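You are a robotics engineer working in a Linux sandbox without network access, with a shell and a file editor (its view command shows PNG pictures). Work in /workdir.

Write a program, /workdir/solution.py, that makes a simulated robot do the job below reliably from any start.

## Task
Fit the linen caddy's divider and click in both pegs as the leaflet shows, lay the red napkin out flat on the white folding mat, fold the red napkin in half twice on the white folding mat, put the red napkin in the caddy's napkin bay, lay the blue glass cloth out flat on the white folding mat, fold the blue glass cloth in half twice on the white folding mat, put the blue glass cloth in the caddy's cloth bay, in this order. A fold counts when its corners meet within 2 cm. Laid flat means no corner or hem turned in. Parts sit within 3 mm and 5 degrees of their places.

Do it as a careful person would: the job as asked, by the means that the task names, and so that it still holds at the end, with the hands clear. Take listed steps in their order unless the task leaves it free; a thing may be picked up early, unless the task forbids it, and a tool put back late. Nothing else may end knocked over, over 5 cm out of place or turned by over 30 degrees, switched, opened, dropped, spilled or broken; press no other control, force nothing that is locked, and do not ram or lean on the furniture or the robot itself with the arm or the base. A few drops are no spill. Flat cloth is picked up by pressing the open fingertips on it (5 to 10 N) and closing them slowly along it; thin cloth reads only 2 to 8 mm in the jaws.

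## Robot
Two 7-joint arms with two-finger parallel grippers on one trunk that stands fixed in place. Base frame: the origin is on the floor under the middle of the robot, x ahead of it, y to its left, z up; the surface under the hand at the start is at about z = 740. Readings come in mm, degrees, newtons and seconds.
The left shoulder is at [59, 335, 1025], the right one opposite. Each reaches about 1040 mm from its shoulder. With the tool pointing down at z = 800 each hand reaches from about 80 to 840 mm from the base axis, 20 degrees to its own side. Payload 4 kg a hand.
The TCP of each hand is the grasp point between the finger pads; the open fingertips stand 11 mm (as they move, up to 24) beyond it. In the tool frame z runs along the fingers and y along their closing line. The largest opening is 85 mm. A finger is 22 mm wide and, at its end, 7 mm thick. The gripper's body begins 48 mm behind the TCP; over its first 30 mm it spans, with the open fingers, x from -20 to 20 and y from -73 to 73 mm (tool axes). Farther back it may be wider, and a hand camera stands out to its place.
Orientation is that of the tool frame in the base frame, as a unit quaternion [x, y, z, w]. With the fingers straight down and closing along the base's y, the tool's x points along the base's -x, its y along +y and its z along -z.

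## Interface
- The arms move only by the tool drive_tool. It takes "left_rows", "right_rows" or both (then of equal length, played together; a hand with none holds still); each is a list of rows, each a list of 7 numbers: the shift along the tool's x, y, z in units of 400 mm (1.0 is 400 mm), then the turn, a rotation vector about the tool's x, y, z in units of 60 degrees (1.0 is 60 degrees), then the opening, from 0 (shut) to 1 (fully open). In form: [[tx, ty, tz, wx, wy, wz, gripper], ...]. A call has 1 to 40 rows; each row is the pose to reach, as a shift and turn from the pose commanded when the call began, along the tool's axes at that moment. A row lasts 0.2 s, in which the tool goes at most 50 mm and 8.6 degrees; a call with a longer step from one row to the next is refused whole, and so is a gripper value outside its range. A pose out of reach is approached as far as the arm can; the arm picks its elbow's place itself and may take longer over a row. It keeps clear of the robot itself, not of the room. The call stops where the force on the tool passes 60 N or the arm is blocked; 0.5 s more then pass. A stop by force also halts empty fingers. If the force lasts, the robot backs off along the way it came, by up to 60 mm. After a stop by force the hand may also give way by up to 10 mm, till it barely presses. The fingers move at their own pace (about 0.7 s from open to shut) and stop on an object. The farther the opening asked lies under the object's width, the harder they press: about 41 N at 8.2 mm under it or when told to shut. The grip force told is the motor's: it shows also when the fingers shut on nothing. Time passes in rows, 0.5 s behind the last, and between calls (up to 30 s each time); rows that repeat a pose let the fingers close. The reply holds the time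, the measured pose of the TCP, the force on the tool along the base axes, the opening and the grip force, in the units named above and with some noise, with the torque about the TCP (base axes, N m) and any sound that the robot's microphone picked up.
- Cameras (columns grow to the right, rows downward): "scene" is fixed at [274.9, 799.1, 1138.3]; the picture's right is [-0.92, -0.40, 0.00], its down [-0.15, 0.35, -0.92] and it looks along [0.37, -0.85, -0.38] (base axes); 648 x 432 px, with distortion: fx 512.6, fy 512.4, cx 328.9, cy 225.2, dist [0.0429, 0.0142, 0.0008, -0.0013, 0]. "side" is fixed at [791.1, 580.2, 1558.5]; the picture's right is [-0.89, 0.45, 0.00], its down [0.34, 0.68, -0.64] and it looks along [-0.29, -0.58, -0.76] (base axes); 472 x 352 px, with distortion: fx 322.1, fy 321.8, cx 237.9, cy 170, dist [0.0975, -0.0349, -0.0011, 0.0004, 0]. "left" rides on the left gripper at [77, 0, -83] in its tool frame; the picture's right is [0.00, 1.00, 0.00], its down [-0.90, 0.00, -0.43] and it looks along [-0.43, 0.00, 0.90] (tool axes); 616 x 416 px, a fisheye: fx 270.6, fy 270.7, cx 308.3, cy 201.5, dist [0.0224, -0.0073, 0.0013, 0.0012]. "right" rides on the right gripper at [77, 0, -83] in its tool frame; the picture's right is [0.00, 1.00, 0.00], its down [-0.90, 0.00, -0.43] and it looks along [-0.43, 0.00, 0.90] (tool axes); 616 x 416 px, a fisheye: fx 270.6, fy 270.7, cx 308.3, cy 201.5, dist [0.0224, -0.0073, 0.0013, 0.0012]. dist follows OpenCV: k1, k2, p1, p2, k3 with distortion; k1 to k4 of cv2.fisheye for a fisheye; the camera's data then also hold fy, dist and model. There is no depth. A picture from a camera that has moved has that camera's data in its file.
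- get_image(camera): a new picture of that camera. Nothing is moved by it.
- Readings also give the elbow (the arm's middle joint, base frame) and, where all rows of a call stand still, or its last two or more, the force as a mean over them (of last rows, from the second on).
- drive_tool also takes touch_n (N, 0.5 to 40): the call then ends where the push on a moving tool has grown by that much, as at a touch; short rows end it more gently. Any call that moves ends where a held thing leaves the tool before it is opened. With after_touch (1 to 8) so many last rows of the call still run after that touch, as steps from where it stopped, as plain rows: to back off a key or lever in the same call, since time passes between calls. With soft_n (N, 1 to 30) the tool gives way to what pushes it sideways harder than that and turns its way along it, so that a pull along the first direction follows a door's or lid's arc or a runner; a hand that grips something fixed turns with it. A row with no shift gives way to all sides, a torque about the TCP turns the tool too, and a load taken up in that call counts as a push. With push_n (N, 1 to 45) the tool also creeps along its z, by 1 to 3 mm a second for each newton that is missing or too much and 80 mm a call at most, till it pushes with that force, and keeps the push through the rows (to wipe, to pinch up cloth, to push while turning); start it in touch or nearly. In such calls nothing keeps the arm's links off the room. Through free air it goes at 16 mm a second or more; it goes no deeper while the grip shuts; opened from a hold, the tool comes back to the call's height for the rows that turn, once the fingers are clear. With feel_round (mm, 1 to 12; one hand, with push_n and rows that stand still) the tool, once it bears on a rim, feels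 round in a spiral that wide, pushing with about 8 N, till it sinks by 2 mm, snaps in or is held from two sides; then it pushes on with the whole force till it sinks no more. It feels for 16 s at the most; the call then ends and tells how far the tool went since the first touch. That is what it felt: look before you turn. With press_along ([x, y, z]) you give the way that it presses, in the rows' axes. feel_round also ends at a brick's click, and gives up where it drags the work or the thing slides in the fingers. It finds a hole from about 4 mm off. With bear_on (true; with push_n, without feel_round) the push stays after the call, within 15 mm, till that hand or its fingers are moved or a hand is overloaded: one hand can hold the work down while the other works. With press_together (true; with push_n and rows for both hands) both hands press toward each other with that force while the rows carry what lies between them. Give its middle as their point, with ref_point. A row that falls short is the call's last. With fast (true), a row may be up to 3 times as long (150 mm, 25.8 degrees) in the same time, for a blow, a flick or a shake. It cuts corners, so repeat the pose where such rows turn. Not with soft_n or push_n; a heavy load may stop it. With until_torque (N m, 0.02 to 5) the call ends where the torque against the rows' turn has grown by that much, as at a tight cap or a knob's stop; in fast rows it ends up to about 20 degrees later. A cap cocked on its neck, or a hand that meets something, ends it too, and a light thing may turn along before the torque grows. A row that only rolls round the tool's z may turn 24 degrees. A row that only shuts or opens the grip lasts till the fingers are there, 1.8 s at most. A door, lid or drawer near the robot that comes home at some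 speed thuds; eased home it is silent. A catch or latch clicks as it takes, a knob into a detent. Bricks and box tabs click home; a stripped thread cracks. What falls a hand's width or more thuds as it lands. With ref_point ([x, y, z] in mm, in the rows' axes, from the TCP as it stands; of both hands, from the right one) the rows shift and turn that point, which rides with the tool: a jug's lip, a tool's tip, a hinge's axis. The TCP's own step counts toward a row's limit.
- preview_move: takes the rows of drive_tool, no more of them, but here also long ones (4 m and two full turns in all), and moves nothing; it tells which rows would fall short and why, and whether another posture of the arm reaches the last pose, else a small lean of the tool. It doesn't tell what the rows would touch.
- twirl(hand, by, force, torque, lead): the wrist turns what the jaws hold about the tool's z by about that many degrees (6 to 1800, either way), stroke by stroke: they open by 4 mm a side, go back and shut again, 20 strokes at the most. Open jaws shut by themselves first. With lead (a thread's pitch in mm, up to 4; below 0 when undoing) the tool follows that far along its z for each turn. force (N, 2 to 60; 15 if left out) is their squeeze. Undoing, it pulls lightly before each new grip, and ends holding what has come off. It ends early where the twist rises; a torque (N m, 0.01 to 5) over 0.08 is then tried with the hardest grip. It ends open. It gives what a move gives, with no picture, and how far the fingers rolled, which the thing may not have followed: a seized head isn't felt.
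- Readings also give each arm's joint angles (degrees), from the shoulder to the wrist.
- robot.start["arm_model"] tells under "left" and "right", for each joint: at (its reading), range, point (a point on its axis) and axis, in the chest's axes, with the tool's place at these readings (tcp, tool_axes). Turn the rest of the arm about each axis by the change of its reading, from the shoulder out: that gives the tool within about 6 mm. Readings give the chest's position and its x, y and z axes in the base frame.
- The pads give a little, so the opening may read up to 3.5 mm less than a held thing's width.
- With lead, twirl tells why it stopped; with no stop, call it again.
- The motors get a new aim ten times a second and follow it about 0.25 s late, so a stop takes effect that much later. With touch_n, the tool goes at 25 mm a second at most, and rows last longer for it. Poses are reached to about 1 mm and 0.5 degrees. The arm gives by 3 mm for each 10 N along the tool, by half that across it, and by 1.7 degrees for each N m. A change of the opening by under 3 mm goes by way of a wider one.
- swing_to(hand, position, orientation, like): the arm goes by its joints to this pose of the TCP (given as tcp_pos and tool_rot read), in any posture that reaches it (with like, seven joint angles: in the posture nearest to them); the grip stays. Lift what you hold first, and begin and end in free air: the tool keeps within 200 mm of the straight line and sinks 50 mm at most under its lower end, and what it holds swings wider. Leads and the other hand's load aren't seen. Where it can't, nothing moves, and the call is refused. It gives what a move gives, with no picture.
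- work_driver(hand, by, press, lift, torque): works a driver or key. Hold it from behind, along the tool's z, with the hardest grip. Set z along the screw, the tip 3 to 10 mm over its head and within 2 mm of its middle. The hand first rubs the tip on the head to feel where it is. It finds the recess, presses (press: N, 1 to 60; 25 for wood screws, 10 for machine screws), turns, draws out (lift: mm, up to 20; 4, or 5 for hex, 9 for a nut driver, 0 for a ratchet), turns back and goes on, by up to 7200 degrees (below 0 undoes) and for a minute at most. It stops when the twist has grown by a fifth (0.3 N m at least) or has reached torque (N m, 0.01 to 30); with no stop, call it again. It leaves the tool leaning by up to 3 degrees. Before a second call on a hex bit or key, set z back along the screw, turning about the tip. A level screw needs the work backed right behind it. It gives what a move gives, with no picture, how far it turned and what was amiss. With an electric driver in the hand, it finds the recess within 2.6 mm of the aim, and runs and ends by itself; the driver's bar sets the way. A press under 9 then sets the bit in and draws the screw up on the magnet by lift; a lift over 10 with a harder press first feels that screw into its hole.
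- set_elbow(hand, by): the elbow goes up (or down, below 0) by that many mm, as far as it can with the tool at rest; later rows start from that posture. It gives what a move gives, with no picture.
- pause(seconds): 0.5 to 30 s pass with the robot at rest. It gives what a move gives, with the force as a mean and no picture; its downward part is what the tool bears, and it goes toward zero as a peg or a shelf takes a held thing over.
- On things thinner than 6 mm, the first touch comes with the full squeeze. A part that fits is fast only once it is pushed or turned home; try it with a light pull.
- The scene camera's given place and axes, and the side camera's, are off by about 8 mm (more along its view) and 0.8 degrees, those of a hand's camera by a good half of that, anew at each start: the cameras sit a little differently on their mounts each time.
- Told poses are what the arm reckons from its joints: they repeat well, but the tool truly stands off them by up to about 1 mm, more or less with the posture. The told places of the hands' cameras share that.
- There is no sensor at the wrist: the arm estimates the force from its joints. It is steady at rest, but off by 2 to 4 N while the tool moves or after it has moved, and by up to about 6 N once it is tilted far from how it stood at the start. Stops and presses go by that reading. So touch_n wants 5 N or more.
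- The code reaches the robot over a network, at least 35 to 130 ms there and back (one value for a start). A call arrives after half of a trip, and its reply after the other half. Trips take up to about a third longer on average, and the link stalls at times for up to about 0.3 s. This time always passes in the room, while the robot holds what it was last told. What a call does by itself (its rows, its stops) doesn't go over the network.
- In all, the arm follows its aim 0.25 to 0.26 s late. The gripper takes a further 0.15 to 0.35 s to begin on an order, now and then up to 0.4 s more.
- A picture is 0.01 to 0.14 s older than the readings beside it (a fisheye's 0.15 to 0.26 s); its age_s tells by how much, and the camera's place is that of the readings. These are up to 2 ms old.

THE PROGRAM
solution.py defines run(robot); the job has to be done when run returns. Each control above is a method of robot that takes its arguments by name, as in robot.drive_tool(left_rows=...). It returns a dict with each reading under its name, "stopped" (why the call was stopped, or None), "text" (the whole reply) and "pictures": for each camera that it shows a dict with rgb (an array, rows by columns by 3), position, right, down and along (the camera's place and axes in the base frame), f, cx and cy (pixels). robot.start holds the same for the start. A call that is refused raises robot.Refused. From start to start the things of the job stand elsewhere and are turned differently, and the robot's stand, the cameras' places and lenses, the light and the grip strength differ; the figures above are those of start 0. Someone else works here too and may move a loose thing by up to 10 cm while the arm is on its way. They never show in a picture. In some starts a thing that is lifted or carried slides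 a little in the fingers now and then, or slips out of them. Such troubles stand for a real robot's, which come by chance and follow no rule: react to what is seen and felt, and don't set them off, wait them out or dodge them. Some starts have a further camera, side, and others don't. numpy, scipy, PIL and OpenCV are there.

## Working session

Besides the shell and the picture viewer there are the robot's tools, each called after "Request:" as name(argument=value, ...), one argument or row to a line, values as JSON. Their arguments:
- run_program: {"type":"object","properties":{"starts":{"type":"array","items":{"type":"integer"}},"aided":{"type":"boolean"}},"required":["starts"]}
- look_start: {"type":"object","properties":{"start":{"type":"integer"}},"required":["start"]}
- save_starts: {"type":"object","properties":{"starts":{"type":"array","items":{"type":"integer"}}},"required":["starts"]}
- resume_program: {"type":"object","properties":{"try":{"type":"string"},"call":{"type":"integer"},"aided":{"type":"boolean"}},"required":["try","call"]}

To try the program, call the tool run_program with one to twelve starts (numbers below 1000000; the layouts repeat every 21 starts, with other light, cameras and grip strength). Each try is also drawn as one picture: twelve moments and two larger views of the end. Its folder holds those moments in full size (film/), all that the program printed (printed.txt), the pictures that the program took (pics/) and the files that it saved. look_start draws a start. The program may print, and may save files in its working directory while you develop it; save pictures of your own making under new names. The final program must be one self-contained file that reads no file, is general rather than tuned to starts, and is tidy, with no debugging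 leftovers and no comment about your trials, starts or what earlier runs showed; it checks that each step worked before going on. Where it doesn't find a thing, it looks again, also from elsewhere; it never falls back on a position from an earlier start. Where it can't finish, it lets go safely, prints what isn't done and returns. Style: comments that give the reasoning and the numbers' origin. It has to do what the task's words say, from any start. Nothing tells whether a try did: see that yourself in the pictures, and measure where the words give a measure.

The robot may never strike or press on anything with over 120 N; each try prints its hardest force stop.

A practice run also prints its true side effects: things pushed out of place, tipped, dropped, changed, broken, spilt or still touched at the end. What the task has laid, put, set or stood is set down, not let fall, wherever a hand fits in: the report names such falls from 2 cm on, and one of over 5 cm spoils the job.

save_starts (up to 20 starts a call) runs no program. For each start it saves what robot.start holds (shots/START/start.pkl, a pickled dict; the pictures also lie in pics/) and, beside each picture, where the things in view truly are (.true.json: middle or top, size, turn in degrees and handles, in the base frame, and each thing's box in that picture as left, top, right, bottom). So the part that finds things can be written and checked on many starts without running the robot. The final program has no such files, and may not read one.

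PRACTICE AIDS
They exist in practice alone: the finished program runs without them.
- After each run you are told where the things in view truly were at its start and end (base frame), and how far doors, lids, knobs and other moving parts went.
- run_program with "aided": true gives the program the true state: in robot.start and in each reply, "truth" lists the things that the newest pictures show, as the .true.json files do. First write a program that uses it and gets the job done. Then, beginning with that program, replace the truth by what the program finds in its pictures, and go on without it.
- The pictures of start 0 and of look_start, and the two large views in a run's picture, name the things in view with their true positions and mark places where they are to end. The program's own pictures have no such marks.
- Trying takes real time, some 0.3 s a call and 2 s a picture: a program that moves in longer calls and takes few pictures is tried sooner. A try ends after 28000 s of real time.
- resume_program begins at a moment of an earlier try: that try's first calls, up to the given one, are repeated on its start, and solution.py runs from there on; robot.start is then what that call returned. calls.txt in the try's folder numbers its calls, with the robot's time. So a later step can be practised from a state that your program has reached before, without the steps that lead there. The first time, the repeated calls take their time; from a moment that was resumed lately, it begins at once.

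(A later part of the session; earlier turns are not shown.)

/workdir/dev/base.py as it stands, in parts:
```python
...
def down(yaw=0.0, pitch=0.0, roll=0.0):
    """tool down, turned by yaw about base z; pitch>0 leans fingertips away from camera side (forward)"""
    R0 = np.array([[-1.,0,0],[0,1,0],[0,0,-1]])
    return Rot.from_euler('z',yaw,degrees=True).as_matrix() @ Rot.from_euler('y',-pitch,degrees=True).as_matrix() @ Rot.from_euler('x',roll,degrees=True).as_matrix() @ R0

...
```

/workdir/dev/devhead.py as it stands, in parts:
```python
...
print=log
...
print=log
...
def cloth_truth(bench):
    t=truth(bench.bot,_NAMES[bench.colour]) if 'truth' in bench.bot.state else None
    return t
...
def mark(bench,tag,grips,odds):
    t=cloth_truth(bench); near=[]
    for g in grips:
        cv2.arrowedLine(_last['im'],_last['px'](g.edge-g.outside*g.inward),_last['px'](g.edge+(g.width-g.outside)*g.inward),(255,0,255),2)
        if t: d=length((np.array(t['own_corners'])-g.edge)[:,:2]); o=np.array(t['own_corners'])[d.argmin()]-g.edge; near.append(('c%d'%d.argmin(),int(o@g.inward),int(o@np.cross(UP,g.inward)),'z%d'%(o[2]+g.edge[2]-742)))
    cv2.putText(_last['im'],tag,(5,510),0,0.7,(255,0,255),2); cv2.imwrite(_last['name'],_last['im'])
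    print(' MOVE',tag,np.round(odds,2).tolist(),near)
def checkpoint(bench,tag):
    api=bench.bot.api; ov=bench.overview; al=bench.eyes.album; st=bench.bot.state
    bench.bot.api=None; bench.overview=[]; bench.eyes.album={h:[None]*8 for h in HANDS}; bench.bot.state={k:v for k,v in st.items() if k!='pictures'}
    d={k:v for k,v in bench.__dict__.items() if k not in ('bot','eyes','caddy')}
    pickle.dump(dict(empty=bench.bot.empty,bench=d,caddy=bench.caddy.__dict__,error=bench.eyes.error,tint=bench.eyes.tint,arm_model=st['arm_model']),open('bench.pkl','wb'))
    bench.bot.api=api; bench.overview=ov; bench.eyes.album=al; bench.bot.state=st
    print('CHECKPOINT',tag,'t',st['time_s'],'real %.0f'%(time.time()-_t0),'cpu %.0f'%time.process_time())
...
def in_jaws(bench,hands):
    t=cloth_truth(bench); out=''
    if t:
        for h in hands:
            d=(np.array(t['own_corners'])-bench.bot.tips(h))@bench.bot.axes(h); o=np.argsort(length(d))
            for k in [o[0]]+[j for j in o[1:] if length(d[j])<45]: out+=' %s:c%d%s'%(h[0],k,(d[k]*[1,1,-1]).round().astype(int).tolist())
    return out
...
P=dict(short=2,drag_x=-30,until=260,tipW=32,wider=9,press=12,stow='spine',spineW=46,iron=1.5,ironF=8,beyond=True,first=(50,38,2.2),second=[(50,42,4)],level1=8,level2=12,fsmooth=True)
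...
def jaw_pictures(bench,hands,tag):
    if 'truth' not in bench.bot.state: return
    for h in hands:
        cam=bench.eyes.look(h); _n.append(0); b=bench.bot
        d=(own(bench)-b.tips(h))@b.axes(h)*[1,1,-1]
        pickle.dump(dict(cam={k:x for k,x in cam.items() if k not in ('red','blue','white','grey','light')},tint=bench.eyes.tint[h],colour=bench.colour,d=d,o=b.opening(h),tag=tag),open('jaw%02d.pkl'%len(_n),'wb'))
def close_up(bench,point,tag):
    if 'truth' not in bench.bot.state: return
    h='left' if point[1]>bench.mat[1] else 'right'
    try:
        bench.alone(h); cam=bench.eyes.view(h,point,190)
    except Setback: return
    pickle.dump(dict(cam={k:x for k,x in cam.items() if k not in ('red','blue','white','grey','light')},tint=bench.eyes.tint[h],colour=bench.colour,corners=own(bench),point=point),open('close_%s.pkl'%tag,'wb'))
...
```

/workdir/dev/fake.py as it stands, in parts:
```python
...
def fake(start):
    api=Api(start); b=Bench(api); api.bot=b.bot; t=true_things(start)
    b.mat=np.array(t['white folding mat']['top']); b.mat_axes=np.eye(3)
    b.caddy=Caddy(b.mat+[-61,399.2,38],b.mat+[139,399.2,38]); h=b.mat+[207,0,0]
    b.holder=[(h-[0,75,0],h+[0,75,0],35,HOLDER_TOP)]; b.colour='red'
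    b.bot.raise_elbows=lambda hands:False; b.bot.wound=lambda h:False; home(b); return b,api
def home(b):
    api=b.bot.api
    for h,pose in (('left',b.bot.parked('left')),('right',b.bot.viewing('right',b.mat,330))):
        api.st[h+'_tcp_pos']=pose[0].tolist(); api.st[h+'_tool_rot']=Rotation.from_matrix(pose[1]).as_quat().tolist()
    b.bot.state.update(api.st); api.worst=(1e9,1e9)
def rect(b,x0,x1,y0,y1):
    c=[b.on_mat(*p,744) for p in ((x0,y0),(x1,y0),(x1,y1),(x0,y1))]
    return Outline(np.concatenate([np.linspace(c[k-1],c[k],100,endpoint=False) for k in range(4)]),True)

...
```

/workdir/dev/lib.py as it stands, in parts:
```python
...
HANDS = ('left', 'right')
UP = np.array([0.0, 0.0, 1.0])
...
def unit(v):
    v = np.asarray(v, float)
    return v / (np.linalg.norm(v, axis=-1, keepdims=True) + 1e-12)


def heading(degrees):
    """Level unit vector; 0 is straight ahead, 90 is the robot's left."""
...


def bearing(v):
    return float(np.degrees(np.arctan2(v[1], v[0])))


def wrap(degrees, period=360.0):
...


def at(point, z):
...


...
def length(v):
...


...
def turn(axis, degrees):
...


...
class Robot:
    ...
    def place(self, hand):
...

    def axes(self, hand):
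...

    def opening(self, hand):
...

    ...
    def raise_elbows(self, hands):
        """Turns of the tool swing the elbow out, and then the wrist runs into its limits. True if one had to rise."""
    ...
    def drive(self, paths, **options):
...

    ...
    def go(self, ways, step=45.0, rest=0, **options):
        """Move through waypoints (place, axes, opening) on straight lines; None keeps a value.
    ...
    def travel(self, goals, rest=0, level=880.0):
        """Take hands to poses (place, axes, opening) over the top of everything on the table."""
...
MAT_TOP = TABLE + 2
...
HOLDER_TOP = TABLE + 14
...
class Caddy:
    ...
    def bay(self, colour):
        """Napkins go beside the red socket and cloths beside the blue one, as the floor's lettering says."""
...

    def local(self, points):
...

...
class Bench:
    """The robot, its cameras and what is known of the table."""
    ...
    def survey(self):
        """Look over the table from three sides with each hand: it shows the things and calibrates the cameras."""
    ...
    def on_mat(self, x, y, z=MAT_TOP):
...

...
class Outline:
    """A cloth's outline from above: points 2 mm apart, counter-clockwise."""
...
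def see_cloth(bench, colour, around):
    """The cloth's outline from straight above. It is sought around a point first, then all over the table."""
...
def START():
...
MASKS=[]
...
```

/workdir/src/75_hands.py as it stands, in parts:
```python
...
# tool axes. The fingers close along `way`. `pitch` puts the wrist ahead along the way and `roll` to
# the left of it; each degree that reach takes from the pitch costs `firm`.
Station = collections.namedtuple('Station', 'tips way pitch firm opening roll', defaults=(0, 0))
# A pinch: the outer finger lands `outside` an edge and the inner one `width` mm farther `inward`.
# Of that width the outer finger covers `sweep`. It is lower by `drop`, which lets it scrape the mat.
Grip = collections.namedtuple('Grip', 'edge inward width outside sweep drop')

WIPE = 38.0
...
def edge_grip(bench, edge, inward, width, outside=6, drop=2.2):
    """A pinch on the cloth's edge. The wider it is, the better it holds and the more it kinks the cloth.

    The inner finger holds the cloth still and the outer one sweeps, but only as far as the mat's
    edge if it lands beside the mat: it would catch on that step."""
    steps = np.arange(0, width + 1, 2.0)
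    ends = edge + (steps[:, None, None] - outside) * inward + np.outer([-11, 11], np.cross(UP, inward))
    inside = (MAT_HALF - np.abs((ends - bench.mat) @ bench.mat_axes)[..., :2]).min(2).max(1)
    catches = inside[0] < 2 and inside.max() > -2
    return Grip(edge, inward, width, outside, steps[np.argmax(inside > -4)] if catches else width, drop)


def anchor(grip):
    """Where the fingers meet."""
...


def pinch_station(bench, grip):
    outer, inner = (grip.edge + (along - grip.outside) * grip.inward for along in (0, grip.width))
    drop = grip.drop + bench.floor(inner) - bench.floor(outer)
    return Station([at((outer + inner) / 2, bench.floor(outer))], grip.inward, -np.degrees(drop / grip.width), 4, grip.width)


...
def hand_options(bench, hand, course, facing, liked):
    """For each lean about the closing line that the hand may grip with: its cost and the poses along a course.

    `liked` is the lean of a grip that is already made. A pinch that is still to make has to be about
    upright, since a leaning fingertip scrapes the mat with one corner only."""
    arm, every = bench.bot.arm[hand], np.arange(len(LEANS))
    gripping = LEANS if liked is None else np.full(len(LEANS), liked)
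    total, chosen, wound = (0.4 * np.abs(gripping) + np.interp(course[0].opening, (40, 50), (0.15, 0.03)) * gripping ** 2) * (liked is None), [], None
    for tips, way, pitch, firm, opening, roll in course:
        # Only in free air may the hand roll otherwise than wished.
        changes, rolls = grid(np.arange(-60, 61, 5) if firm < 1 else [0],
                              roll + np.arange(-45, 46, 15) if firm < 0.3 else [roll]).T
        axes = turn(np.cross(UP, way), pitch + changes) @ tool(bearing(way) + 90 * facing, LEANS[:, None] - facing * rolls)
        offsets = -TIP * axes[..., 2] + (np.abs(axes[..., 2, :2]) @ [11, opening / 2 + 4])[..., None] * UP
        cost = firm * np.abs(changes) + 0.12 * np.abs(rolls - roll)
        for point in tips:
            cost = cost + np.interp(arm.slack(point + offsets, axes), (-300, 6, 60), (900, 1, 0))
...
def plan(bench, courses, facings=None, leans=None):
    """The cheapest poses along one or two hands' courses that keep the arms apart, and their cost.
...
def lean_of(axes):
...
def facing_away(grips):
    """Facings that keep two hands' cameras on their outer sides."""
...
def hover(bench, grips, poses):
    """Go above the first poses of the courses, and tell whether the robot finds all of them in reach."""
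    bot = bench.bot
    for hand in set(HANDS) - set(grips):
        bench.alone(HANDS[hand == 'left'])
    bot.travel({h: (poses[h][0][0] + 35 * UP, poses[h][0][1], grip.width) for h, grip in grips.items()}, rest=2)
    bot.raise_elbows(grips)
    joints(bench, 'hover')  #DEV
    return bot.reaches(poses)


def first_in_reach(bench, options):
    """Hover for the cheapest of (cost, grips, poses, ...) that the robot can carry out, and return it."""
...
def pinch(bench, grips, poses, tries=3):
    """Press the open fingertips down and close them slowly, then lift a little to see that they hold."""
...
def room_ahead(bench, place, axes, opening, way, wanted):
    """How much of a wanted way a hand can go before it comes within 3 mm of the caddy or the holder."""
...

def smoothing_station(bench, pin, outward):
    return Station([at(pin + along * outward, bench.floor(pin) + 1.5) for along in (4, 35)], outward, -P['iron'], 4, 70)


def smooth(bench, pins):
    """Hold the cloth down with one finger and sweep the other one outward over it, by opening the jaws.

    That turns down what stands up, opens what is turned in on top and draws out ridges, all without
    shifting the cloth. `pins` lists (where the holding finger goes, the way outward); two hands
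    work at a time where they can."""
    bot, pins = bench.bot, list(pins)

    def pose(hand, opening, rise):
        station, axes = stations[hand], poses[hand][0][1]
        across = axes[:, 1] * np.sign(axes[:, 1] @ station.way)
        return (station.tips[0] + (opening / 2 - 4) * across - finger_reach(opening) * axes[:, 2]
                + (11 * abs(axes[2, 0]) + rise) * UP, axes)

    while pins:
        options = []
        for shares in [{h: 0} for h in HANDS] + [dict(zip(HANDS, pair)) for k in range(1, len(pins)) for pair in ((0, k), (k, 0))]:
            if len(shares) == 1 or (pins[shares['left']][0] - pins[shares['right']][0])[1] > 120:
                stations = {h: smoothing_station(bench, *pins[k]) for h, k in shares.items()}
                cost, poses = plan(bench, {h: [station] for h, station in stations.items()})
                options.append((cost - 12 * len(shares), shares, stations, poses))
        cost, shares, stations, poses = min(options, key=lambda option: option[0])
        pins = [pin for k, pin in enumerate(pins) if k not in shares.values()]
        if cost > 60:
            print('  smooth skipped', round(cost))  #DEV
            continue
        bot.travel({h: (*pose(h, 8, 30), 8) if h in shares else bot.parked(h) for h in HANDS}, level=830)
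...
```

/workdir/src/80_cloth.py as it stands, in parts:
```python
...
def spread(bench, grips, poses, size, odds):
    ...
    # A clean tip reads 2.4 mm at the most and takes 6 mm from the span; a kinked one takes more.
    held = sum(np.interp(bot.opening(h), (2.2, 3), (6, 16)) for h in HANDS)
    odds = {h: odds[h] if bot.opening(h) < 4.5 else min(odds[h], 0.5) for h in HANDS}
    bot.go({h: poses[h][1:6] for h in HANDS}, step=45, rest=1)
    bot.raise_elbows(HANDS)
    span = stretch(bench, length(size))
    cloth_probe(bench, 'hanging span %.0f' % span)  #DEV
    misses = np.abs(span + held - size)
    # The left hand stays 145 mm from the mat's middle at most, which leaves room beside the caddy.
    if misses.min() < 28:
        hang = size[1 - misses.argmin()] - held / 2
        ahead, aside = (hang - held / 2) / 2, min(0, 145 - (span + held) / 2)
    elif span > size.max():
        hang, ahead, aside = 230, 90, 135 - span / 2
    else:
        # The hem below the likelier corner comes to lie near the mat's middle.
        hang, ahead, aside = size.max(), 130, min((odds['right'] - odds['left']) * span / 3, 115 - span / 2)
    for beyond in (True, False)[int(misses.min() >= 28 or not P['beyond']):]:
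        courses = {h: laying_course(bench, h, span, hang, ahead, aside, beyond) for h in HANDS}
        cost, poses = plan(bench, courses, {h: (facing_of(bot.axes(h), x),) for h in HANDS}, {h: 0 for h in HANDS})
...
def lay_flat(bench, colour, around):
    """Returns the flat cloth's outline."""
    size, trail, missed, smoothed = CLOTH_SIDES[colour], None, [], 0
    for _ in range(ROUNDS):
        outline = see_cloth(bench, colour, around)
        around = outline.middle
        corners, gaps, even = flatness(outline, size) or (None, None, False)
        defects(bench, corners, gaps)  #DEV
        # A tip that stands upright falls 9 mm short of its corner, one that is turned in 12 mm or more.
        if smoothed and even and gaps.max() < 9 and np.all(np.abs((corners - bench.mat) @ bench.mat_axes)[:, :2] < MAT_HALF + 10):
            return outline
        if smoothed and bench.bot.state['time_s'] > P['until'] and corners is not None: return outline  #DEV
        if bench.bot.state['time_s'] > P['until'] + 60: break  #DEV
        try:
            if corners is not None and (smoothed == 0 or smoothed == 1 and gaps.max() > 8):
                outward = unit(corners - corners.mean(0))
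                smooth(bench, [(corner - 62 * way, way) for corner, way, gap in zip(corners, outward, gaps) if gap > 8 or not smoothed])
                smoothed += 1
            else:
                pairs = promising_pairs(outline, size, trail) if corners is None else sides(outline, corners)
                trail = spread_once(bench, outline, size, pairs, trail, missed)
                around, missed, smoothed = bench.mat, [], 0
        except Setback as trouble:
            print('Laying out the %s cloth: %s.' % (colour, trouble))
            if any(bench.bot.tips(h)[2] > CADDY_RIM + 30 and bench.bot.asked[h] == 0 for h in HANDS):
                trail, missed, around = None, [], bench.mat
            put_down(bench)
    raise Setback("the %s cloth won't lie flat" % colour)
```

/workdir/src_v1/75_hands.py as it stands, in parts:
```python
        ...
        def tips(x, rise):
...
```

View /workdir/view/a.png

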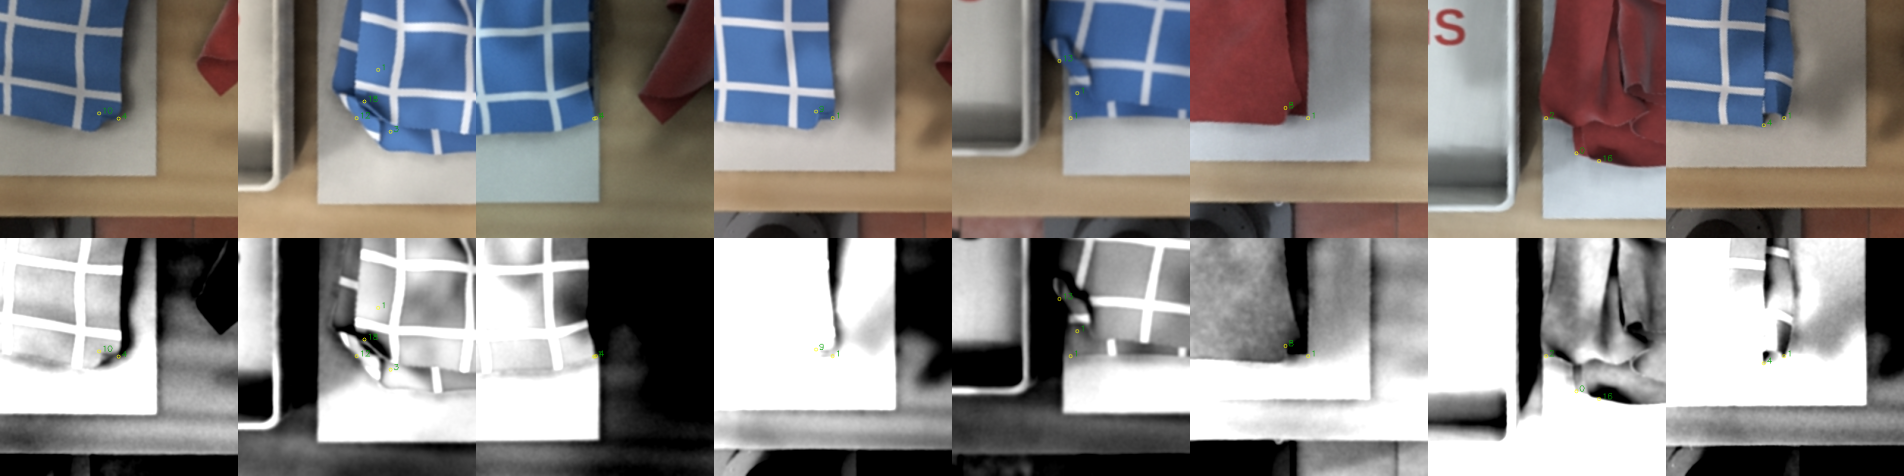

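```bash
cd /workdir; cp -r src src_v6; python3 - <<'E'
import re
p='src/75_hands.py'; s=open(p).read()
s=s.replace('''# the left of it; each degree that reach takes from the pitch costs `firm`.
Station = collections.namedtuple('Station', 'tips way pitch firm opening roll', defaults=(0, 0))''','''# the left of it; each degree that reach takes from the pitch costs `firm`.
Station = collections.namedtuple('Station', 'tips way pitch firm opening roll care', defaults=(0, 0, 0))''')
s=s.replace('''# Of that width the outer finger covers `sweep`. It is lower by `drop`, which lets it scrape the mat.
Grip = collections.namedtuple('Grip', 'edge inward width outside sweep drop')''','''# Of that width the outer finger covers `sweep`. It is lower by `drop`, which lets it scrape the mat.
# A leaning fingertip scrapes with one corner only, so each square degree of lean costs `care`.
Grip = collections.namedtuple('Grip', 'edge inward width outside sweep drop care')''')
s=s.replace('''    return Grip(edge, inward, width, outside, steps[np.argmax(inside > -4)] if catches else width, drop)''','''    return Grip(edge, inward, width, outside, steps[np.argmax(inside > -4)] if catches else width, drop,
                np.interp(width, (44, 52), (0.15, 0.03)))''')
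s=s.replace('''-np.degrees(drop / grip.width), 4, grip.width)''','''-np.degrees(drop / grip.width), 4, grip.width, 0, grip.care)''')
s=s.replace('''(0.4 * np.abs(gripping) + np.interp(course[0].opening, (40, 50), (0.15, 0.03)) * gripping ** 2)''','''(0.4 * np.abs(gripping) + course[0].care * gripping ** 2)''')
s=s.replace("for tips, way, pitch, firm, opening, roll in course:","for tips, way, pitch, firm, opening, roll, _ in course:")
s=s.replace('''    `liked` is the lean of a grip that is already made. A pinch that is still to make has to be about
    upright, since a leaning fingertip scrapes the mat with one corner only."""''','''    `liked` is the lean of a grip that is already made."""''')
s=s.replace("outward, -P['iron'], 4, 70)","outward, -pitch, 4, 70, 0, 0.03)").replace("def smoothing_station(bench, pin, outward):","def smoothing_station(bench, pin, outward, pitch):")
s=s.replace("def smooth(bench, pins):","def smooth(bench, pins, pitch=1.2):").replace("smoothing_station(bench, *pins[k])","smoothing_station(bench, *pins[k], pitch)")
s=s.replace('''def smoothing_station(''','''def lay_hem(bench, ways):
    """Let go of a hem that stands in the jaws, and turn it down.

    The rear finger follows the hem's own arc: a level stroke would drag the cloth along."""
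    bot = bench.bot
    starts = {h: bot.place(h) for h in ways}
    room = {h: room_ahead(bench, starts[h] - 3 * UP, bot.axes(h), 14, way, 24) for h, way in ways.items()}
    arc = (0, 0), (1, 0), (3, 0), (5, 0), (5, 0), (5, 7), (5, 14), (12, 13), (18, 9), (22, 3), (24, -2), (24, -3), (24, -3), (24, 8), (24, 35)
    print('  room', room)  #DEV
    bot.drive({h: [(starts[h] + min(ahead, room[h]) * way + rise * UP, bot.axes(h), 14) for ahead, rise in arc] for h, way in ways.items()})


def smoothing_station(''')
s=s.replace("and sweep the other one outward over it, by opening the jaws.","and sweep the other one outward over it, by opening the jaws.")
open(p,'w').write(s)

p='src/80_cloth.py'; s=open(p).read()
s=s.replace("# The left hand stays 145 mm from","# The left hand stays 150 mm from").replace("min(0, 145 - (span + held) / 2)","min(5, 152 - (span + held) / 2)")
s=s.replace("smoothed == 0 or smoothed == 1 and gaps.max() > 8","smoothed == 0 or smoothed < 3 and gaps.max() > 8")
s=s.replace("[(corner - 62 * way, way) for corner, way, gap in zip(corners, outward, gaps) if gap > 8 or not smoothed]","[(corner - max(62, 2 * gap + 10) * way, way) for corner, way, gap in zip(corners, outward, gaps) if gap > 8 or not smoothed]")
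open(p,'w').write(s)
E
cat > src/85_fold.py <<'E'


# ---------------------------------------------------------------- folding

HEM = 21.0  # so much of a pinched hem stands upright in the jaws


def hem_grip(bench, outline, corner, beside, along, width, drop):
    """A pinch on the edge between two corners, `along` mm from the first."""
    way = unit(beside - corner)
    inward = np.cross(UP, way) * np.sign(np.cross(UP, way) @ (outline.middle - corner))
    offsets = outline.rim - corner - along * way
    # The outer finger has to clear whatever sticks out most across its width.
    near = (length(np.cross(offsets, inward)) < 12) & (length(offsets) < 40)
    edge = corner + along * way + min(offsets[near] @ inward, default=0) * inward
    grips = [edge_grip(bench, edge, inward, width - spare, 10 - spare, drop) for spare in (0, 2, 4)]
    return next((grip for grip in grips if grip.sweep == grip.width), grips[0])


def folding_course(bench, grip, moved, goals, level):
    """Carry a pinch over to its mirror image, in which the edge `moved` lies on the edge `goals`.

    Both edges are pairs of corners, and it is the first ones that have to meet."""
    old, new = unit(moved[1] - moved[0]), unit(goals[1] - goals[0])
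    mirror = np.outer(new, old) + np.outer(np.cross(new, UP), np.cross(UP, old))
    start, way = at(anchor(grip), MAT_TOP), -mirror @ grip.inward
    end = at(goals[0] + mirror @ (grip.edge + (HEM + P['short']) * grip.inward - moved[0]), MAT_TOP + level)
    swing = wrap(bearing(way) - bearing(grip.inward))
    # The arc stays a tenth inside the half circle about the crease, so the lower half isn't lifted.
    arc = [Station([start + (end - start) * s + np.sin(np.pi * s) ** 0.8 * 0.45 * length(end - start) * UP],
                   turn(UP, s * swing) @ grip.inward, -3, 0.29) for s in np.arange(1, 8) / 8]
    return [pinch_station(bench, grip)] + arc + [Station([end, end + 24 * way], way, -3, 0.6, 14)]


def end_of(corners, way, first):
    """The two corners that lie farthest along a way; of these the one farthest along `first` leads."""
    return sorted(sorted(corners, key=lambda corner: corner @ way)[2:], key=lambda corner: -corner @ first)


def halved(outline, way):
    """The outline that a fold along this way should leave."""
    moved, goals = (end_of(outline.corners()[0], sign * way, np.cross(UP, way)) for sign in (-1, 1))
    ring = goals + [(goals[k] + moved[k]) / 2 for k in (1, 0)]
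    return Outline(np.concatenate([np.linspace(ring[k - 1], ring[k], 100, endpoint=False) for k in range(4)]), True)


def fold_options(bench, outline, way, opened=None):
    """The ways to share a fold between the hands, as (cost, grips, poses, courses, way).

    For the second fold, `opened` points from the first crease to the open side."""
    first, second = np.cross(UP, way) if opened is None else opened, opened is not None
    moved, goals = (end_of(outline.corners()[0], sign * way, first) for sign in (-1, 1))
    grips = [hem_grip(bench, outline, *moved[::order], *values) for order, values in zip((1, -1), P['second'] if second else [P['first']] * 2)]
    if second:
        # The hands are too wide to stand upright this close. Beside the crease, one layer brings the other along.
        grips[1] = grips[1]._replace(care=0.01)
    courses = [folding_course(bench, grip, moved[::order], goals[::order], P['level2'] if second else P['level1']) for grip, order in zip(grips, (1, -1))]
    options = []
    for hands in itertools.permutations(HANDS):
        taken, own = dict(zip(hands, grips)), dict(zip(hands, courses))
        if (taken['left'].edge - taken['right'].edge)[1] > -60:
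            cost, poses = plan(bench, own, facing_away(taken) if second else None)
            # A fold needs the whole sweep, to catch every layer and to keep the cloth in its place.
            options.append((cost + 30 * sum(grip.sweep < grip.width for grip in grips), taken, poses, own, way))
    return options


def packet_grips(bench, outline, first, second):
    """The pinches that would hold a packet's four corners together; these lie toward both `first` and `second`."""
    corners = outline.corners()[0]
    if P['stow'] == 'diag':  #DEV
        corner = outline.rim[np.argmax(outline.rim @ (first + second))]  #DEV
        return [edge_grip(bench, corner, unit(outline.middle - corner), P['stowW'], 10, P['stowdrop'])]  #DEV
    return [hem_grip(bench, outline, *end_of(corners, one, other), P['stowalong'], P['stowW'], P['stowdrop']) for one, other in ((first, second), (second, first))]


def second_folds(bench, outline, opened):
    """The options for a strip, each with the cost of taking up its packet afterwards."""
    options = []
    for way in (sign * np.cross(UP, opened) for sign in (1, -1)):
        later = min(plan(bench, {'left': [pinch_station(bench, grip)]})[0] for grip in packet_grips(bench, halved(outline, way), opened, way))
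        options += [(cost + later, *rest) for cost, *rest in fold_options(bench, outline, way, opened)]
    return options


def first_folds(bench, outline):
    """The options for a flat cloth, each with a share of the cost of what follows it."""
    options = []
    for way in (*bench.mat_axes.T[:2], *-bench.mat_axes.T[:2]):
        later = min(option[0] for option in second_folds(bench, halved(outline, way), way))
        options += [(cost + later, *rest) for cost, *rest in fold_options(bench, outline, way)]
    return options


def fold(bench, options):
    """Carry out the cheapest option of fold_options(). Returns its way."""
    bot = bench.bot
    print('  fold options', [(np.round(o[0]).item(), ''.join(h[0] for h in o[1]), round(bearing(o[4]))) for o in sorted(options, key=lambda o: o[0])[:4]])  #DEV
    _, grips, poses, courses, way = first_in_reach(bench, options)
    mark(bench, 'fold', list(grips.values()), [g.sweep for g in grips.values()])  #DEV
    layers(bench, grips, way)  #DEV
    pinch(bench, grips, poses)
    jaw_pictures(bench, list(grips)[:1], 'fold')  #DEV
    bot.go({h: poses[h][1:] for h in grips}, step=25, rest=1)
    print('  over pitch %s lean %s' % ([round(np.degrees(np.arcsin(-bot.axes(h)[:, 2] @ courses[h][-1].way))) for h in grips], [round(lean_of(bot.axes(h))) for h in grips]), in_jaws(bench, grips))  #DEV
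    lay_hem(bench, {h: course[-1].way for h, course in courses.items()})
    return way


def stow(bench, colour, outline, first, second):
    """Take the packet by its four corners, which keeps them together, and draw it over a wall into its bay."""
    bot, caddy, options = bench.bot, bench.caddy, []
    for grip, quarter in itertools.product(packet_grips(bench, outline, first, second), range(4)):
        offset = at(grip.edge + HEM * grip.inward - outline.middle, 0)
        outward = unit(offset)
        hang = length(outline.rim - anchor(grip)).max() + 10
        closing = heading(bearing(caddy.x) + 90 * quarter + 45 * (P['stow'] == 'diag'))
        swing = wrap(bearing(closing) - bearing(grip.inward))
        way = turn(UP, swing) @ outward
        # The packet goes toward the wall behind it, which leaves the fingers room to turn the hems down.
        end = caddy.bay(colour) + turn(UP, swing) @ offset + 10 * closing
        course = [Station([end - back * way + rise * UP], closing, 0, 0.2) for back, rise in (
            (hang - 5, hang + 65), (hang - 10, hang + 10), (hang - 60, hang - 40), (70, 75), (25, 30))]
        course.append(Station([end + P['level2'] * UP, end + P['level2'] * UP - 15 * closing], closing, 8, 0.5, 14))
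        lift = [pinch_station(bench, grip)] + [Station([at(anchor(grip) - back * outward, MAT_TOP + rise)], grip.inward, 0, 0.2)
                                               for back, rise in ((20, 80), (90, hang + 75))]
        lift.append(Station([(lift[-1].tips[0] + course[0].tips[0]) / 2], turn(UP, swing / 2) @ grip.inward, 0, 0.1))
        cost, poses = plan(bench, {'left': lift + course})
        # Behind the bay there should be plain walls, not the divider or a peg.
        cost += 15 * max(0, -way @ caddy.y) + 15 * max(0, way @ unit(caddy.bay(colour) - caddy.middle)) + 0.03 * abs(swing)
        options.append((cost + 30 * (grip.sweep < grip.width), {'left': grip}, poses, -closing))
    print('  stow options', [(np.round(o[0]).item(), round(bearing(o[1]['left'].inward)), round(bearing(o[3]))) for o in sorted(options, key=lambda o: o[0])[:4]])  #DEV
    _, grips, poses, way = first_in_reach(bench, options)
    mark(bench, 'stow', list(grips.values()), [g.sweep for g in grips.values()])  #DEV
    pinch(bench, grips, poses)
    jaw_pictures(bench, ['left'], 'stow')  #DEV
    bot.go({'left': poses['left'][1:5]}, step=25, rest=2)
    print('  above', in_jaws(bench, grips), bot.opening('left'))  #DEV
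    bot.go({'left': poses['left'][5:]}, step=18, rest=1)
    print('  down', in_jaws(bench, grips))  #DEV
    lay_hem(bench, {'left': way})


def do_cloth(bench, colour, outline=None):
    bench.colour = colour  #DEV
    outline = outline or lay_flat(bench, colour, bench.on_mat(0, -350))
    checkpoint(bench, 'flat')  #DEV
    first = fold(bench, first_folds(bench, outline))
    outline = see_cloth(bench, colour, bench.mat)
    report(bench, 'ONCE', outline)  #DEV
    if P['fsmooth']:
        corners = outline.corners()[0]
        ends = end_of(corners, first, np.cross(UP, first))
        ways = [unit(unit(a - b) + first) for a, b in (ends, ends[::-1])]
        smooth(bench, [(corner - 62 * way, way) for corner, way in zip(ends, ways)], 3)
        outline = see_cloth(bench, colour, bench.mat)
        report(bench, 'ONCE', outline)  #DEV
    for k, corner in enumerate(end_of(outline.corners()[0], first, np.cross(UP, first))): close_up(bench, corner, 'once%d' % k)  #DEV
    second = fold(bench, second_folds(bench, outline, first))
    outline = see_cloth(bench, colour, outline.middle)
    report(bench, 'TWICE', outline)  #DEV
    if P['fsmooth']:
        way = unit(first + second)
        smooth(bench, [(end_of(outline.corners()[0], second, first)[0] - 62 * way, way)], 5)
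        outline = see_cloth(bench, colour, outline.middle)
        report(bench, 'TWICE', outline)  #DEV
    close_up(bench, end_of(outline.corners()[0], second, first)[0], 'twice')  #DEV
    stow(bench, colour, outline, first, second)
    outline = see_cloth(bench, colour, bench.caddy.bay(colour))
    report(bench, 'STOWED', outline)  #DEV
E
cat >> dev/devhead.py <<'E'
P.update(short=2,first=(20,40,2.2),second=[(20,41,3.6),(22,42,3.6)],level1=5,level2=9,stow='hem',stowW=42,stowalong=22,stowdrop=4.5)
_L={}
def layers(bench,grips,way):
    """note which corners a fold moves"""
    t=cloth_truth(bench)
    if not t: return
    c=own(bench); order=np.argsort(c@way)
    if t['lies_open']>0.7:
        _L.clear(); _L['first']=way; _L['pairs']={}
        for h,g in grips.items():
            top=min(order[:2],key=lambda k:length(c[k]-g.edge)); side=np.cross(UP,way); side=side*np.sign(side@(c[top]-c.mean(0)))
            _L['pairs'][h]=(top,max(order[2:],key=lambda k:c[k]@side),side)
    elif 'pairs' in _L:
        _L['second']=way; a,b=sorted(_L['pairs'].values(),key=lambda p:-p[2]@way); _L['stack']=[a[1],a[0],b[0],b[1]]
def report(bench,tag,outline):
    t=cloth_truth(bench); c,g=outline.corners(); out='%s t=%.0f sides %s'%(tag,bench.bot.state['time_s'],length(c-np.roll(c,1,0)).round().astype(int).tolist())
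    if t and 'pairs' in _L:
        T=np.array(t['own_corners']); D=length((T[:,None]-T)[...,:2]); Z=(T[:,2]-742).astype(int)
        if tag=='ONCE':
            for h,(a,b,side) in sorted(_L['pairs'].items()): d=T[a]-T[b]; out+=' %s(ahead %.0f in %.0f z %d/%d)'%(h[0],d@_L['first'],-d@side,Z[a],Z[b])
        elif 'stack' in _L:
            S=_L['stack']; out+=' SPREAD xy %.0f 3d %.0f'%(D.max(),length(T[:,None]-T).max())
            ax=np.array([_L['second'],_L['first']]) if tag=='TWICE' else np.eye(3)[:2]
            out+=' L2-4 %s z %s'%(((T[S[1:]]-T[S[0]])@ax.T).round().astype(int).tolist(),Z[S].tolist())
        out+=' top %d'%(t['top_z']-742)
    if tag=='STOWED': L=bench.caddy.local(outline.rim)-bench.caddy.local(bench.caddy.bay(bench.colour)); out+=' in bay %s %s'%(L.min(0)[:2].round(),L.max(0)[:2].round())
    print(out); checkpoint(bench,tag)
E
dev/mk.sh; cat > dev/t11.py <<'E'
from fake import *
import time
lib.print=lambda *a,**k: LOG.append(' '.join(map(str,a)))
for s in map(int,sys.argv[1:]):
    b,api=fake(s); print('=====',s,b.mat[:2].round())
    def step(name,f):
        global LOG
        LOG=[]; home(b); t=time.time(); t0=api.st['time_s']
        try: r=f()
        except Setback as e: r=None; print('SETBACK',e)
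        print(name,'cpu %.1f sim %.0f'%(time.time()-t,api.st['time_s']-t0),np.round(api.worst),' | '.join(l.strip()[:130] for l in LOG if 'q hover' not in l and 'room' not in l)); return r
    lib.mark=lambda *a:None
    o=rect(b,-145,145,-140,150)
    w=step('fold1',lambda:fold(b,first_folds(b,o)))
    if w is None: continue
    o=halved(o,w); w2=step('fold2',lambda:fold(b,second_folds(b,o,w)))
    if w2 is None: continue
    o=halved(o,w2)
    for col in ('red','blue'): step('stow',lambda:stow(b,col,o,w,w2))
E
cd dev; python3 t11.py 1 2 3 4 5 10 11 13 16 17
```

```text
===== 1 [ 398. -135.]
fold1 cpu 8.9 sim 18 [ 7. 99.] fold options [(23.0, 'rl', -180), (35.0, 'rl', -90), (36.0, 'lr', 90), (77.0, 'lr', -90)] | pinched [('r', 'W40', 'lean0', 2.0), ('l', 'W40', 'lean0', 2.0)] | over pitch [-13, -3] lean [0, -4]
fold2 cpu 1.7 sim 20 [24. 21.] fold options [(13.0, 'lr', 90), (30.0, 'lr', -90), (285.0, 'rl', 90), (inf, 'rl', -90)] | pinched [('l', 'W41', 'lean0', 2.0), ('r', 'W42', 'lean-11', 2.0)] | over pitch [-3, -3] lean [0, -12]
stow cpu 2.0 sim 26 [  4. 245.] stow options [(17.0, 0, -180), (23.0, -90, 0), (23.0, 0, 90), (28.0, -90, 90)] | pinched [('l', 'W42', 'lean0', 2.0)] | above  2.0 | down
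stow cpu 1.9 sim 27 [  4. 245.] stow options [(3.0, 0, -180), (15.0, -90, 90), (17.0, 0, -90), (28.0, -90, -180)] | pinched [('l', 'W42', 'lean0', 2.0)] | above  2.0 | down
===== 2 [497. -35.]
fold1 cpu 9.0 sim 17 [ 8. 35.] fold options [(21.0, 'rl', -90), (21.0, 'lr', -90), (21.0, 'lr', 90), (25.0, 'rl', -180)] | pinched [('r', 'W40', 'lean3', 2.0), ('l', 'W40', 'lean0', 2.0)] | over pitch [-3, -3] lean [4, 0]
fold2 cpu 0.8 sim 19 [14. 39.] fold options [(14.0, 'rl', -180), (97.0, 'rl', 0)] | pinched [('r', 'W41', 'lean0', 2.0), ('l', 'W42', 'lean-11', 2.0)] | over pitch [-3, -3] lean [0, -12]
stow cpu 1.9 sim 31 [ 13. 200.] stow options [(13.0, 0, 0), (15.0, 90, -180), (16.0, 0, -90), (22.0, 90, 0)] | pinched [('l', 'W42', 'lean0', 2.0)] | above  2.0 | down
stow cpu 2.0 sim 30 [ 17. 207.] stow options [(5.0, 90, -180), (11.0, 90, -90), (12.0, 0, -180), (16.0, 0, 0)] | pinched [('l', 'W42', 'lean0', 2.0)] | above  2.0 | down
===== 3 [448. -35.]
fold1 cpu 9.1 sim 17 [11. 50.] fold options [(22.0, 'lr', -90), (23.0, 'rl', -90), (29.0, 'rl', -180), (33.0, 'lr', 90)] | pinched [('l', 'W40', 'lean0', 2.0), ('r', 'W40', 'lean0', 2.0)] | over pitch [-3, -3] lean [4, -4]
fold2 cpu 0.8 sim 19 [ 7. 30.] fold options [(18.0, 'rl', -180), (168.0, 'rl', 0)] | pinched [('r', 'W41', 'lean0', 2.0), ('l', 'W42', 'lean-11', 2.0)] | over pitch [-3, -3] lean [4, -12]
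stow cpu 2.0 sim 29 [  9. 168.] stow options [(16.0, 90, -180), (20.0, 0, -90), (24.0, 0, -180), (24.0, 90, 90)] | pinched [('l', 'W42', 'lean0', 2.0)] | above  2.0 | down
stow cpu 2.0 sim 30 [  9. 168.] stow options [(3.0, 90, -180), (11.0, 0, -180), (11.0, 90, -90), (24.0, 0, -90)] | pinched [('l', 'W42', 'lean0', 2.0)] | above  2.0 | down
===== 4 [ 498. -135.]
fold1 cpu 8.4 sim 19 [17. 24.] fold options [(18.0, 'lr', 90), (18.0, 'rl', -180), (21.0, 'rl', -90), (51.0, 'lr', 0)] | pinched [('l', 'W40', 'lean0', 2.0), ('r', 'W40', 'lean0', 2.0)] | over pitch [-3, -3] lean [0, 0]
fold2 cpu 0.7 sim 18 [13. 30.] fold options [(17.0, 'lr', 180), (38.0, 'lr', 0)] | pinched [('l', 'W41', 'lean-3', 2.0), ('r', 'W42', 'lean-3', 2.0)] | over pitch [-3, -3] lean [-4, -4]
stow cpu 1.8 sim 27 [ 10. 298.] stow options [(12.0, -90, 0), (12.0, 0, -180), (18.0, 0, 90), (18.0, -90, 90)] | pinched [('l', 'W42', 'lean0', 2.0)] | above  2.0 | down
stow cpu 1.8 sim 27 [ 11. 304.] stow options [(6.0, 0, -180), (9.0, -90, 90), (15.0, 0, -90), (20.0, -90, 0)] | pinched [('l', 'W42', 'lean0', 2.0)] | above  2.0 | down
===== 5 [ 548. -185.]
fold1 cpu 8.8 sim 18 [  6. 127.] fold options [(60.0, 'rl', -180), (64.0, 'rl', -90), (85.0, 'lr', 0), (106.0, 'lr', 90)] | pinched [('r', 'W40', 'lean0', 2.0), ('l', 'W40', 'lean11', 2.0)] | over pitch [-3, -3] lean [0, 12]
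fold2 cpu 1.7 sim 23 [16. 30.] fold options [(30.0, 'lr', -90), (69.0, 'lr', 90), (inf, 'rl', -90), (inf, 'rl', 90)] | pinched [('l', 'W41', 'lean-7', 2.0), ('r', 'W42', 'lean-3', 2.0)] | over pitch [-3, -3] lean [-12, -4]
stow cpu 1.9 sim 29 [  1. 100.] stow options [(18.0, 0, -90), (25.0, 0, -180), (27.0, 0, 0), (35.0, 0, 90)] | pinched [('l', 'W42', 'lean0', 2.0)] | above  2.0 | down
stow cpu 1.9 sim 29 [  1. 100.] stow options [(24.0, 0, -180), (30.0, 0, -90), (31.0, 0, 90), (40.0, 0, 0)] | pinched [('l', 'W42', 'lean0', 2.0)] | above  2.0 | down
===== 10 [598. -85.]
fold1 cpu 8.7 sim 18 [ 3. 46.] fold options [(48.0, 'lr', 0), (62.0, 'lr', 90), (77.0, 'rl', -180), (105.0, 'rl', -90)] | pinched [('l', 'W40', 'lean0', 2.0), ('r', 'W40', 'lean0', 2.0)] | over pitch [-3, -3] lean [4, 0]
fold2 cpu 1.6 sim 20 [ 9. 23.] fold options [(43.0, 'rl', 90), (399.0, 'rl', -90), (858.0, 'lr', -90), (inf, 'lr', 90)] | pinched [('r', 'W41', 'lean3', 2.0), ('l', 'W42', 'lean-31', 2.0)] | over pitch [-3, -2] lean [12, -36]
stow cpu 2.0 sim 26 [  9. 410.] stow options [(9.0, -90, 90), (22.0, -90, 0), (23.0, -90, -180), (80.0, -90, -90)] | pinched [('l', 'W42', 'lean0', 2.0)] | above  2.0 | down
stow cpu 2.0 sim 26 [  9. 410.] stow options [(24.0, -90, 90), (28.0, -90, -180), (36.0, -90, 0), (85.0, -90, -90)] | pinched [('l', 'W42', 'lean0', 2.0)] | above  2.0 | down
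===== 11 [598. -35.]
fold1 cpu 8.8 sim 18 [ 4. 62.] fold options [(52.0, 'rl', -180), (58.0, 'lr', 0), (60.0, 'lr', 90), (91.0, 'lr', -90)] | pinched [('r', 'W40', 'lean0', 2.0), ('l', 'W40', 'lean7', 2.0)] | over pitch [-3, -3] lean [0, 8]
fold2 cpu 1.6 sim 20 [12. -1.] fold options [(36.0, 'lr', 90), (82.0, 'rl', -90), (107.0, 'lr', -90), (269.0, 'rl', 90)] | pinched [('l', 'W41', 'lean-7', 2.0), ('r', 'W42', 'lean-11', 2.0)] | over pitch [-3, -3] lean [-8, -8]
stow cpu 2.0 sim 27 [ 21. 453.] stow options [(6.0, 0, 90), (10.0, -90, 0), (12.0, 0, -180), (17.0, -90, 90)] | pinched [('l', 'W42', 'lean0', 2.0)] | above  2.0 | down
stow cpu 2.0 sim 27 [ 18. 431.] stow options [(12.0, -90, 90), (14.0, 0, -180), (19.0, 0, -90), (20.0, 0, 90)] | pinched [('l', 'W42', 'lean0', 2.0)] | above  2.0 | down
===== 13 [ 448. -135.]
fold1 cpu 9.4 sim 18 [  4. 104.] fold options [(18.0, 'rl', -180), (25.0, 'rl', -90), (27.0, 'lr', 90), (77.0, 'lr', -90)] | pinched [('r', 'W40', 'lean0', 2.0), ('l', 'W40', 'lean0', 2.0)] | over pitch [-8, -3] lean [0, 0]
fold2 cpu 1.8 sim 20 [27. 19.] fold options [(12.0, 'lr', 90), (20.0, 'lr', -90), (206.0, 'rl', -90), (300.0, 'rl', 90)] | pinched [('l', 'W41', 'lean-3', 2.0), ('r', 'W42', 'lean-7', 2.0)] | over pitch [-3, -3] lean [-4, -8]
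stow cpu 2.1 sim 26 [  7. 278.] stow options [(14.0, 0, -180), (17.0, -90, 0), (22.0, 0, 90), (22.0, -90, 90)] | pinched [('l', 'W42', 'lean0', 2.0)] | above  2.0 | down
stow cpu 2.2 sim 27 [  7. 278.] stow options [(2.0, 0, -180), (10.0, -90, 90), (14.0, 0, -90), (23.0, -90, 0)] | pinched [('l', 'W42', 'lean0', 2.0)] | above  2.0 | down
===== 16 [447.  15.]
fold1 cpu 9.5 sim 17 [ 6. 48.] fold options [(19.0, 'lr', -90), (24.0, 'rl', -180), (33.0, 'rl', -90), (44.0, 'lr', 90)] | pinched [('l', 'W40', 'lean0', 2.0), ('r', 'W40', 'lean0', 2.0)] | over pitch [-3, -3] lean [0, 0]
fold2 cpu 0.9 sim 19 [ 8. 30.] fold options [(17.0, 'rl', -180), (136.0, 'rl', 0)] | pinched [('r', 'W41', 'lean0', 2.0), ('l', 'W42', 'lean-7', 2.0)] | over pitch [-3, -3] lean [0, -8]
stow cpu 2.1 sim 28 [  7. 200.] stow options [(16.0, 90, -180), (20.0, 0, -90), (24.0, 0, -180), (25.0, 90, 90)] | pinched [('l', 'W42', 'lean0', 2.0)] | above  2.0 | down
stow cpu 2.1 sim 29 [ 10. 200.] stow options [(3.0, 90, -180), (11.0, 0, -180), (11.0, 90, -90), (24.0, 0, -90)] | pinched [('l', 'W42', 'lean0', 2.0)] | above  2.0 | down
===== 17 [ 547. -135.]
fold1 cpu 9.6 sim 18 [  8. 111.] fold options [(29.0, 'rl', -180), (39.0, 'lr', 90), (44.0, 'lr', 0), (45.0, 'rl', -90)] | pinched [('r', 'W40', 'lean0', 2.0), ('l', 'W40', 'lean3', 2.0)] | over pitch [-3, -3] lean [0, 4]
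fold2 cpu 1.6 sim 20 [8. 9.] fold options [(22.0, 'lr', 90), (30.0, 'lr', -90), (111.0, 'rl', -90), (450.0, 'rl', 90)] | pinched [('l', 'W41', 'lean-7', 2.0), ('r', 'W42', 'lean-3', 2.0)] | over pitch [-3, -3] lean [-8, -4]
stow cpu 1.9 sim 27 [ 17. 319.] stow options [(10.0, -90, 0), (12.0, 0, -180), (13.0, 0, 90), (17.0, -90, 90)] | pinched [('l', 'W42', 'lean0', 2.0)] | above  2.0 | down
stow cpu 2.0 sim 27 [  9. 308.] stow options [(10.0, 0, -180), (11.0, -90, 90), (17.0, 0, -90), (19.0, -90, 0)] | pinched [('l', 'W42', 'lean0', 2.0)] | above  2.0 | down
```

```bash
cd /workdir; python3 - <<'E'
p='src/75_hands.py'; s=open(p).read()
old=s[s.index("    bot.travel({h: (poses[h][0][0] + 35 * UP"):s.index("    bot.raise_elbows(grips)\n    joints")]
new='''    # Hands that work side by side turn into their poses farther apart.
    middle = np.mean([poses[h][0][0] for h in grips], 0)
    aside = {h: unit(poses[h][0][0] - middle) * max(110 - length(poses[h][0][0] - middle), 0) for h in grips}
    bot.travel({h: (poses[h][0][0] + aside[h] + 60 * UP, poses[h][0][1], grip.width) for h, grip in grips.items()})
    bot.go({h: [(poses[h][0][0] + 35 * UP, None, None)] for h in grips}, step=30, rest=1)
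'''
s=s.replace(old,new); open(p,'w').write(s)
E
cat > dev/e41.py <<'E'
ROUNDS = 14
def setup(robot):
    bench=Bench(robot); bench.survey()
    allt={x['name']:x for x in list(robot.start['truth'])+list(bench.bot.state['truth'])}
    t=allt.get('parts holder') or allt['caddy divider']; c=np.array(t['centre']); a=heading(t['yaw'])
    if t['name']!='parts holder': c=c-[17,0,0]
    bench.holder=[(c-75*a,c+75*a,35,HOLDER_TOP),(c+[17,0,0]-94*a,c+[17,0,0]+94*a,12,804)]
    MASKS.extend(np.array(x['centre']) for n,x in allt.items() if 'peg' in n)
    return bench
def run(robot):
    bench=setup(robot)
    n=START(); k=n//21
    al=(18,28)[k//2%2]
    P.update(first=(al,40,2.2),second=[(al,41,3.6),(22,42,3.6)],fsmooth=bool(k//4%3==1))
    P.update((dict(stow='hem',stowW=42),dict(stow='hem',stowW=62,stowalong=28),dict(stow='diag',stowW=56))[k%3])
    colour='blue' if k%2 else 'red'
    if colour=='blue': P['drag_x']=90
    print(colour,{k:P[k] for k in ('first','fsmooth','stow','stowW')})
    try: do_cloth(bench,colour)
    except Setback as e: print('SETBACK',e)
    checkpoint(bench,'end')
E
dev/mk.sh dev/e41.py; cd dev; python3 t11.py 11 17 | cut -c1-100; python3 -c "print([21*(60+k)+l for k,l in enumerate([2,3,8,13,20,18,3,8,13,20,6,13])])"
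```

```text
===== 11 [598. -35.]
fold1 cpu 8.5 sim 18 [ 0. 62.] fold options [(52.0, 'rl', -180), (58.0, 'lr', 0), (60.0, 'lr', 90), 
fold2 cpu 1.5 sim 23 [12.  8.] fold options [(36.0, 'lr', 90), (82.0, 'rl', -90), (107.0, 'lr', -90)
stow cpu 1.9 sim 27 [ 21. 453.] stow options [(6.0, 0, 90), (10.0, -90, 0), (12.0, 0, -180), (17.0, 
stow cpu 1.9 sim 28 [ 18. 431.] stow options [(12.0, -90, 90), (14.0, 0, -180), (19.0, 0, -90), (20.
===== 17 [ 547. -135.]
fold1 cpu 9.1 sim 18 [  4. 111.] fold options [(29.0, 'rl', -180), (39.0, 'lr', 90), (44.0, 'lr', 0)
fold2 cpu 1.6 sim 24 [21.  9.] fold options [(22.0, 'lr', 90), (30.0, 'lr', -90), (111.0, 'rl', -90)
stow cpu 1.9 sim 27 [ 17. 319.] stow options [(10.0, -90, 0), (12.0, 0, -180), (13.0, 0, 90), (17.0,
stow cpu 1.9 sim 28 [  9. 308.] stow options [(10.0, 0, -180), (11.0, -90, 90), (17.0, 0, -90), (19.
[1262, 1284, 1310, 1336, 1364, 1383, 1389, 1415, 1441, 1469, 1476, 1504]
```

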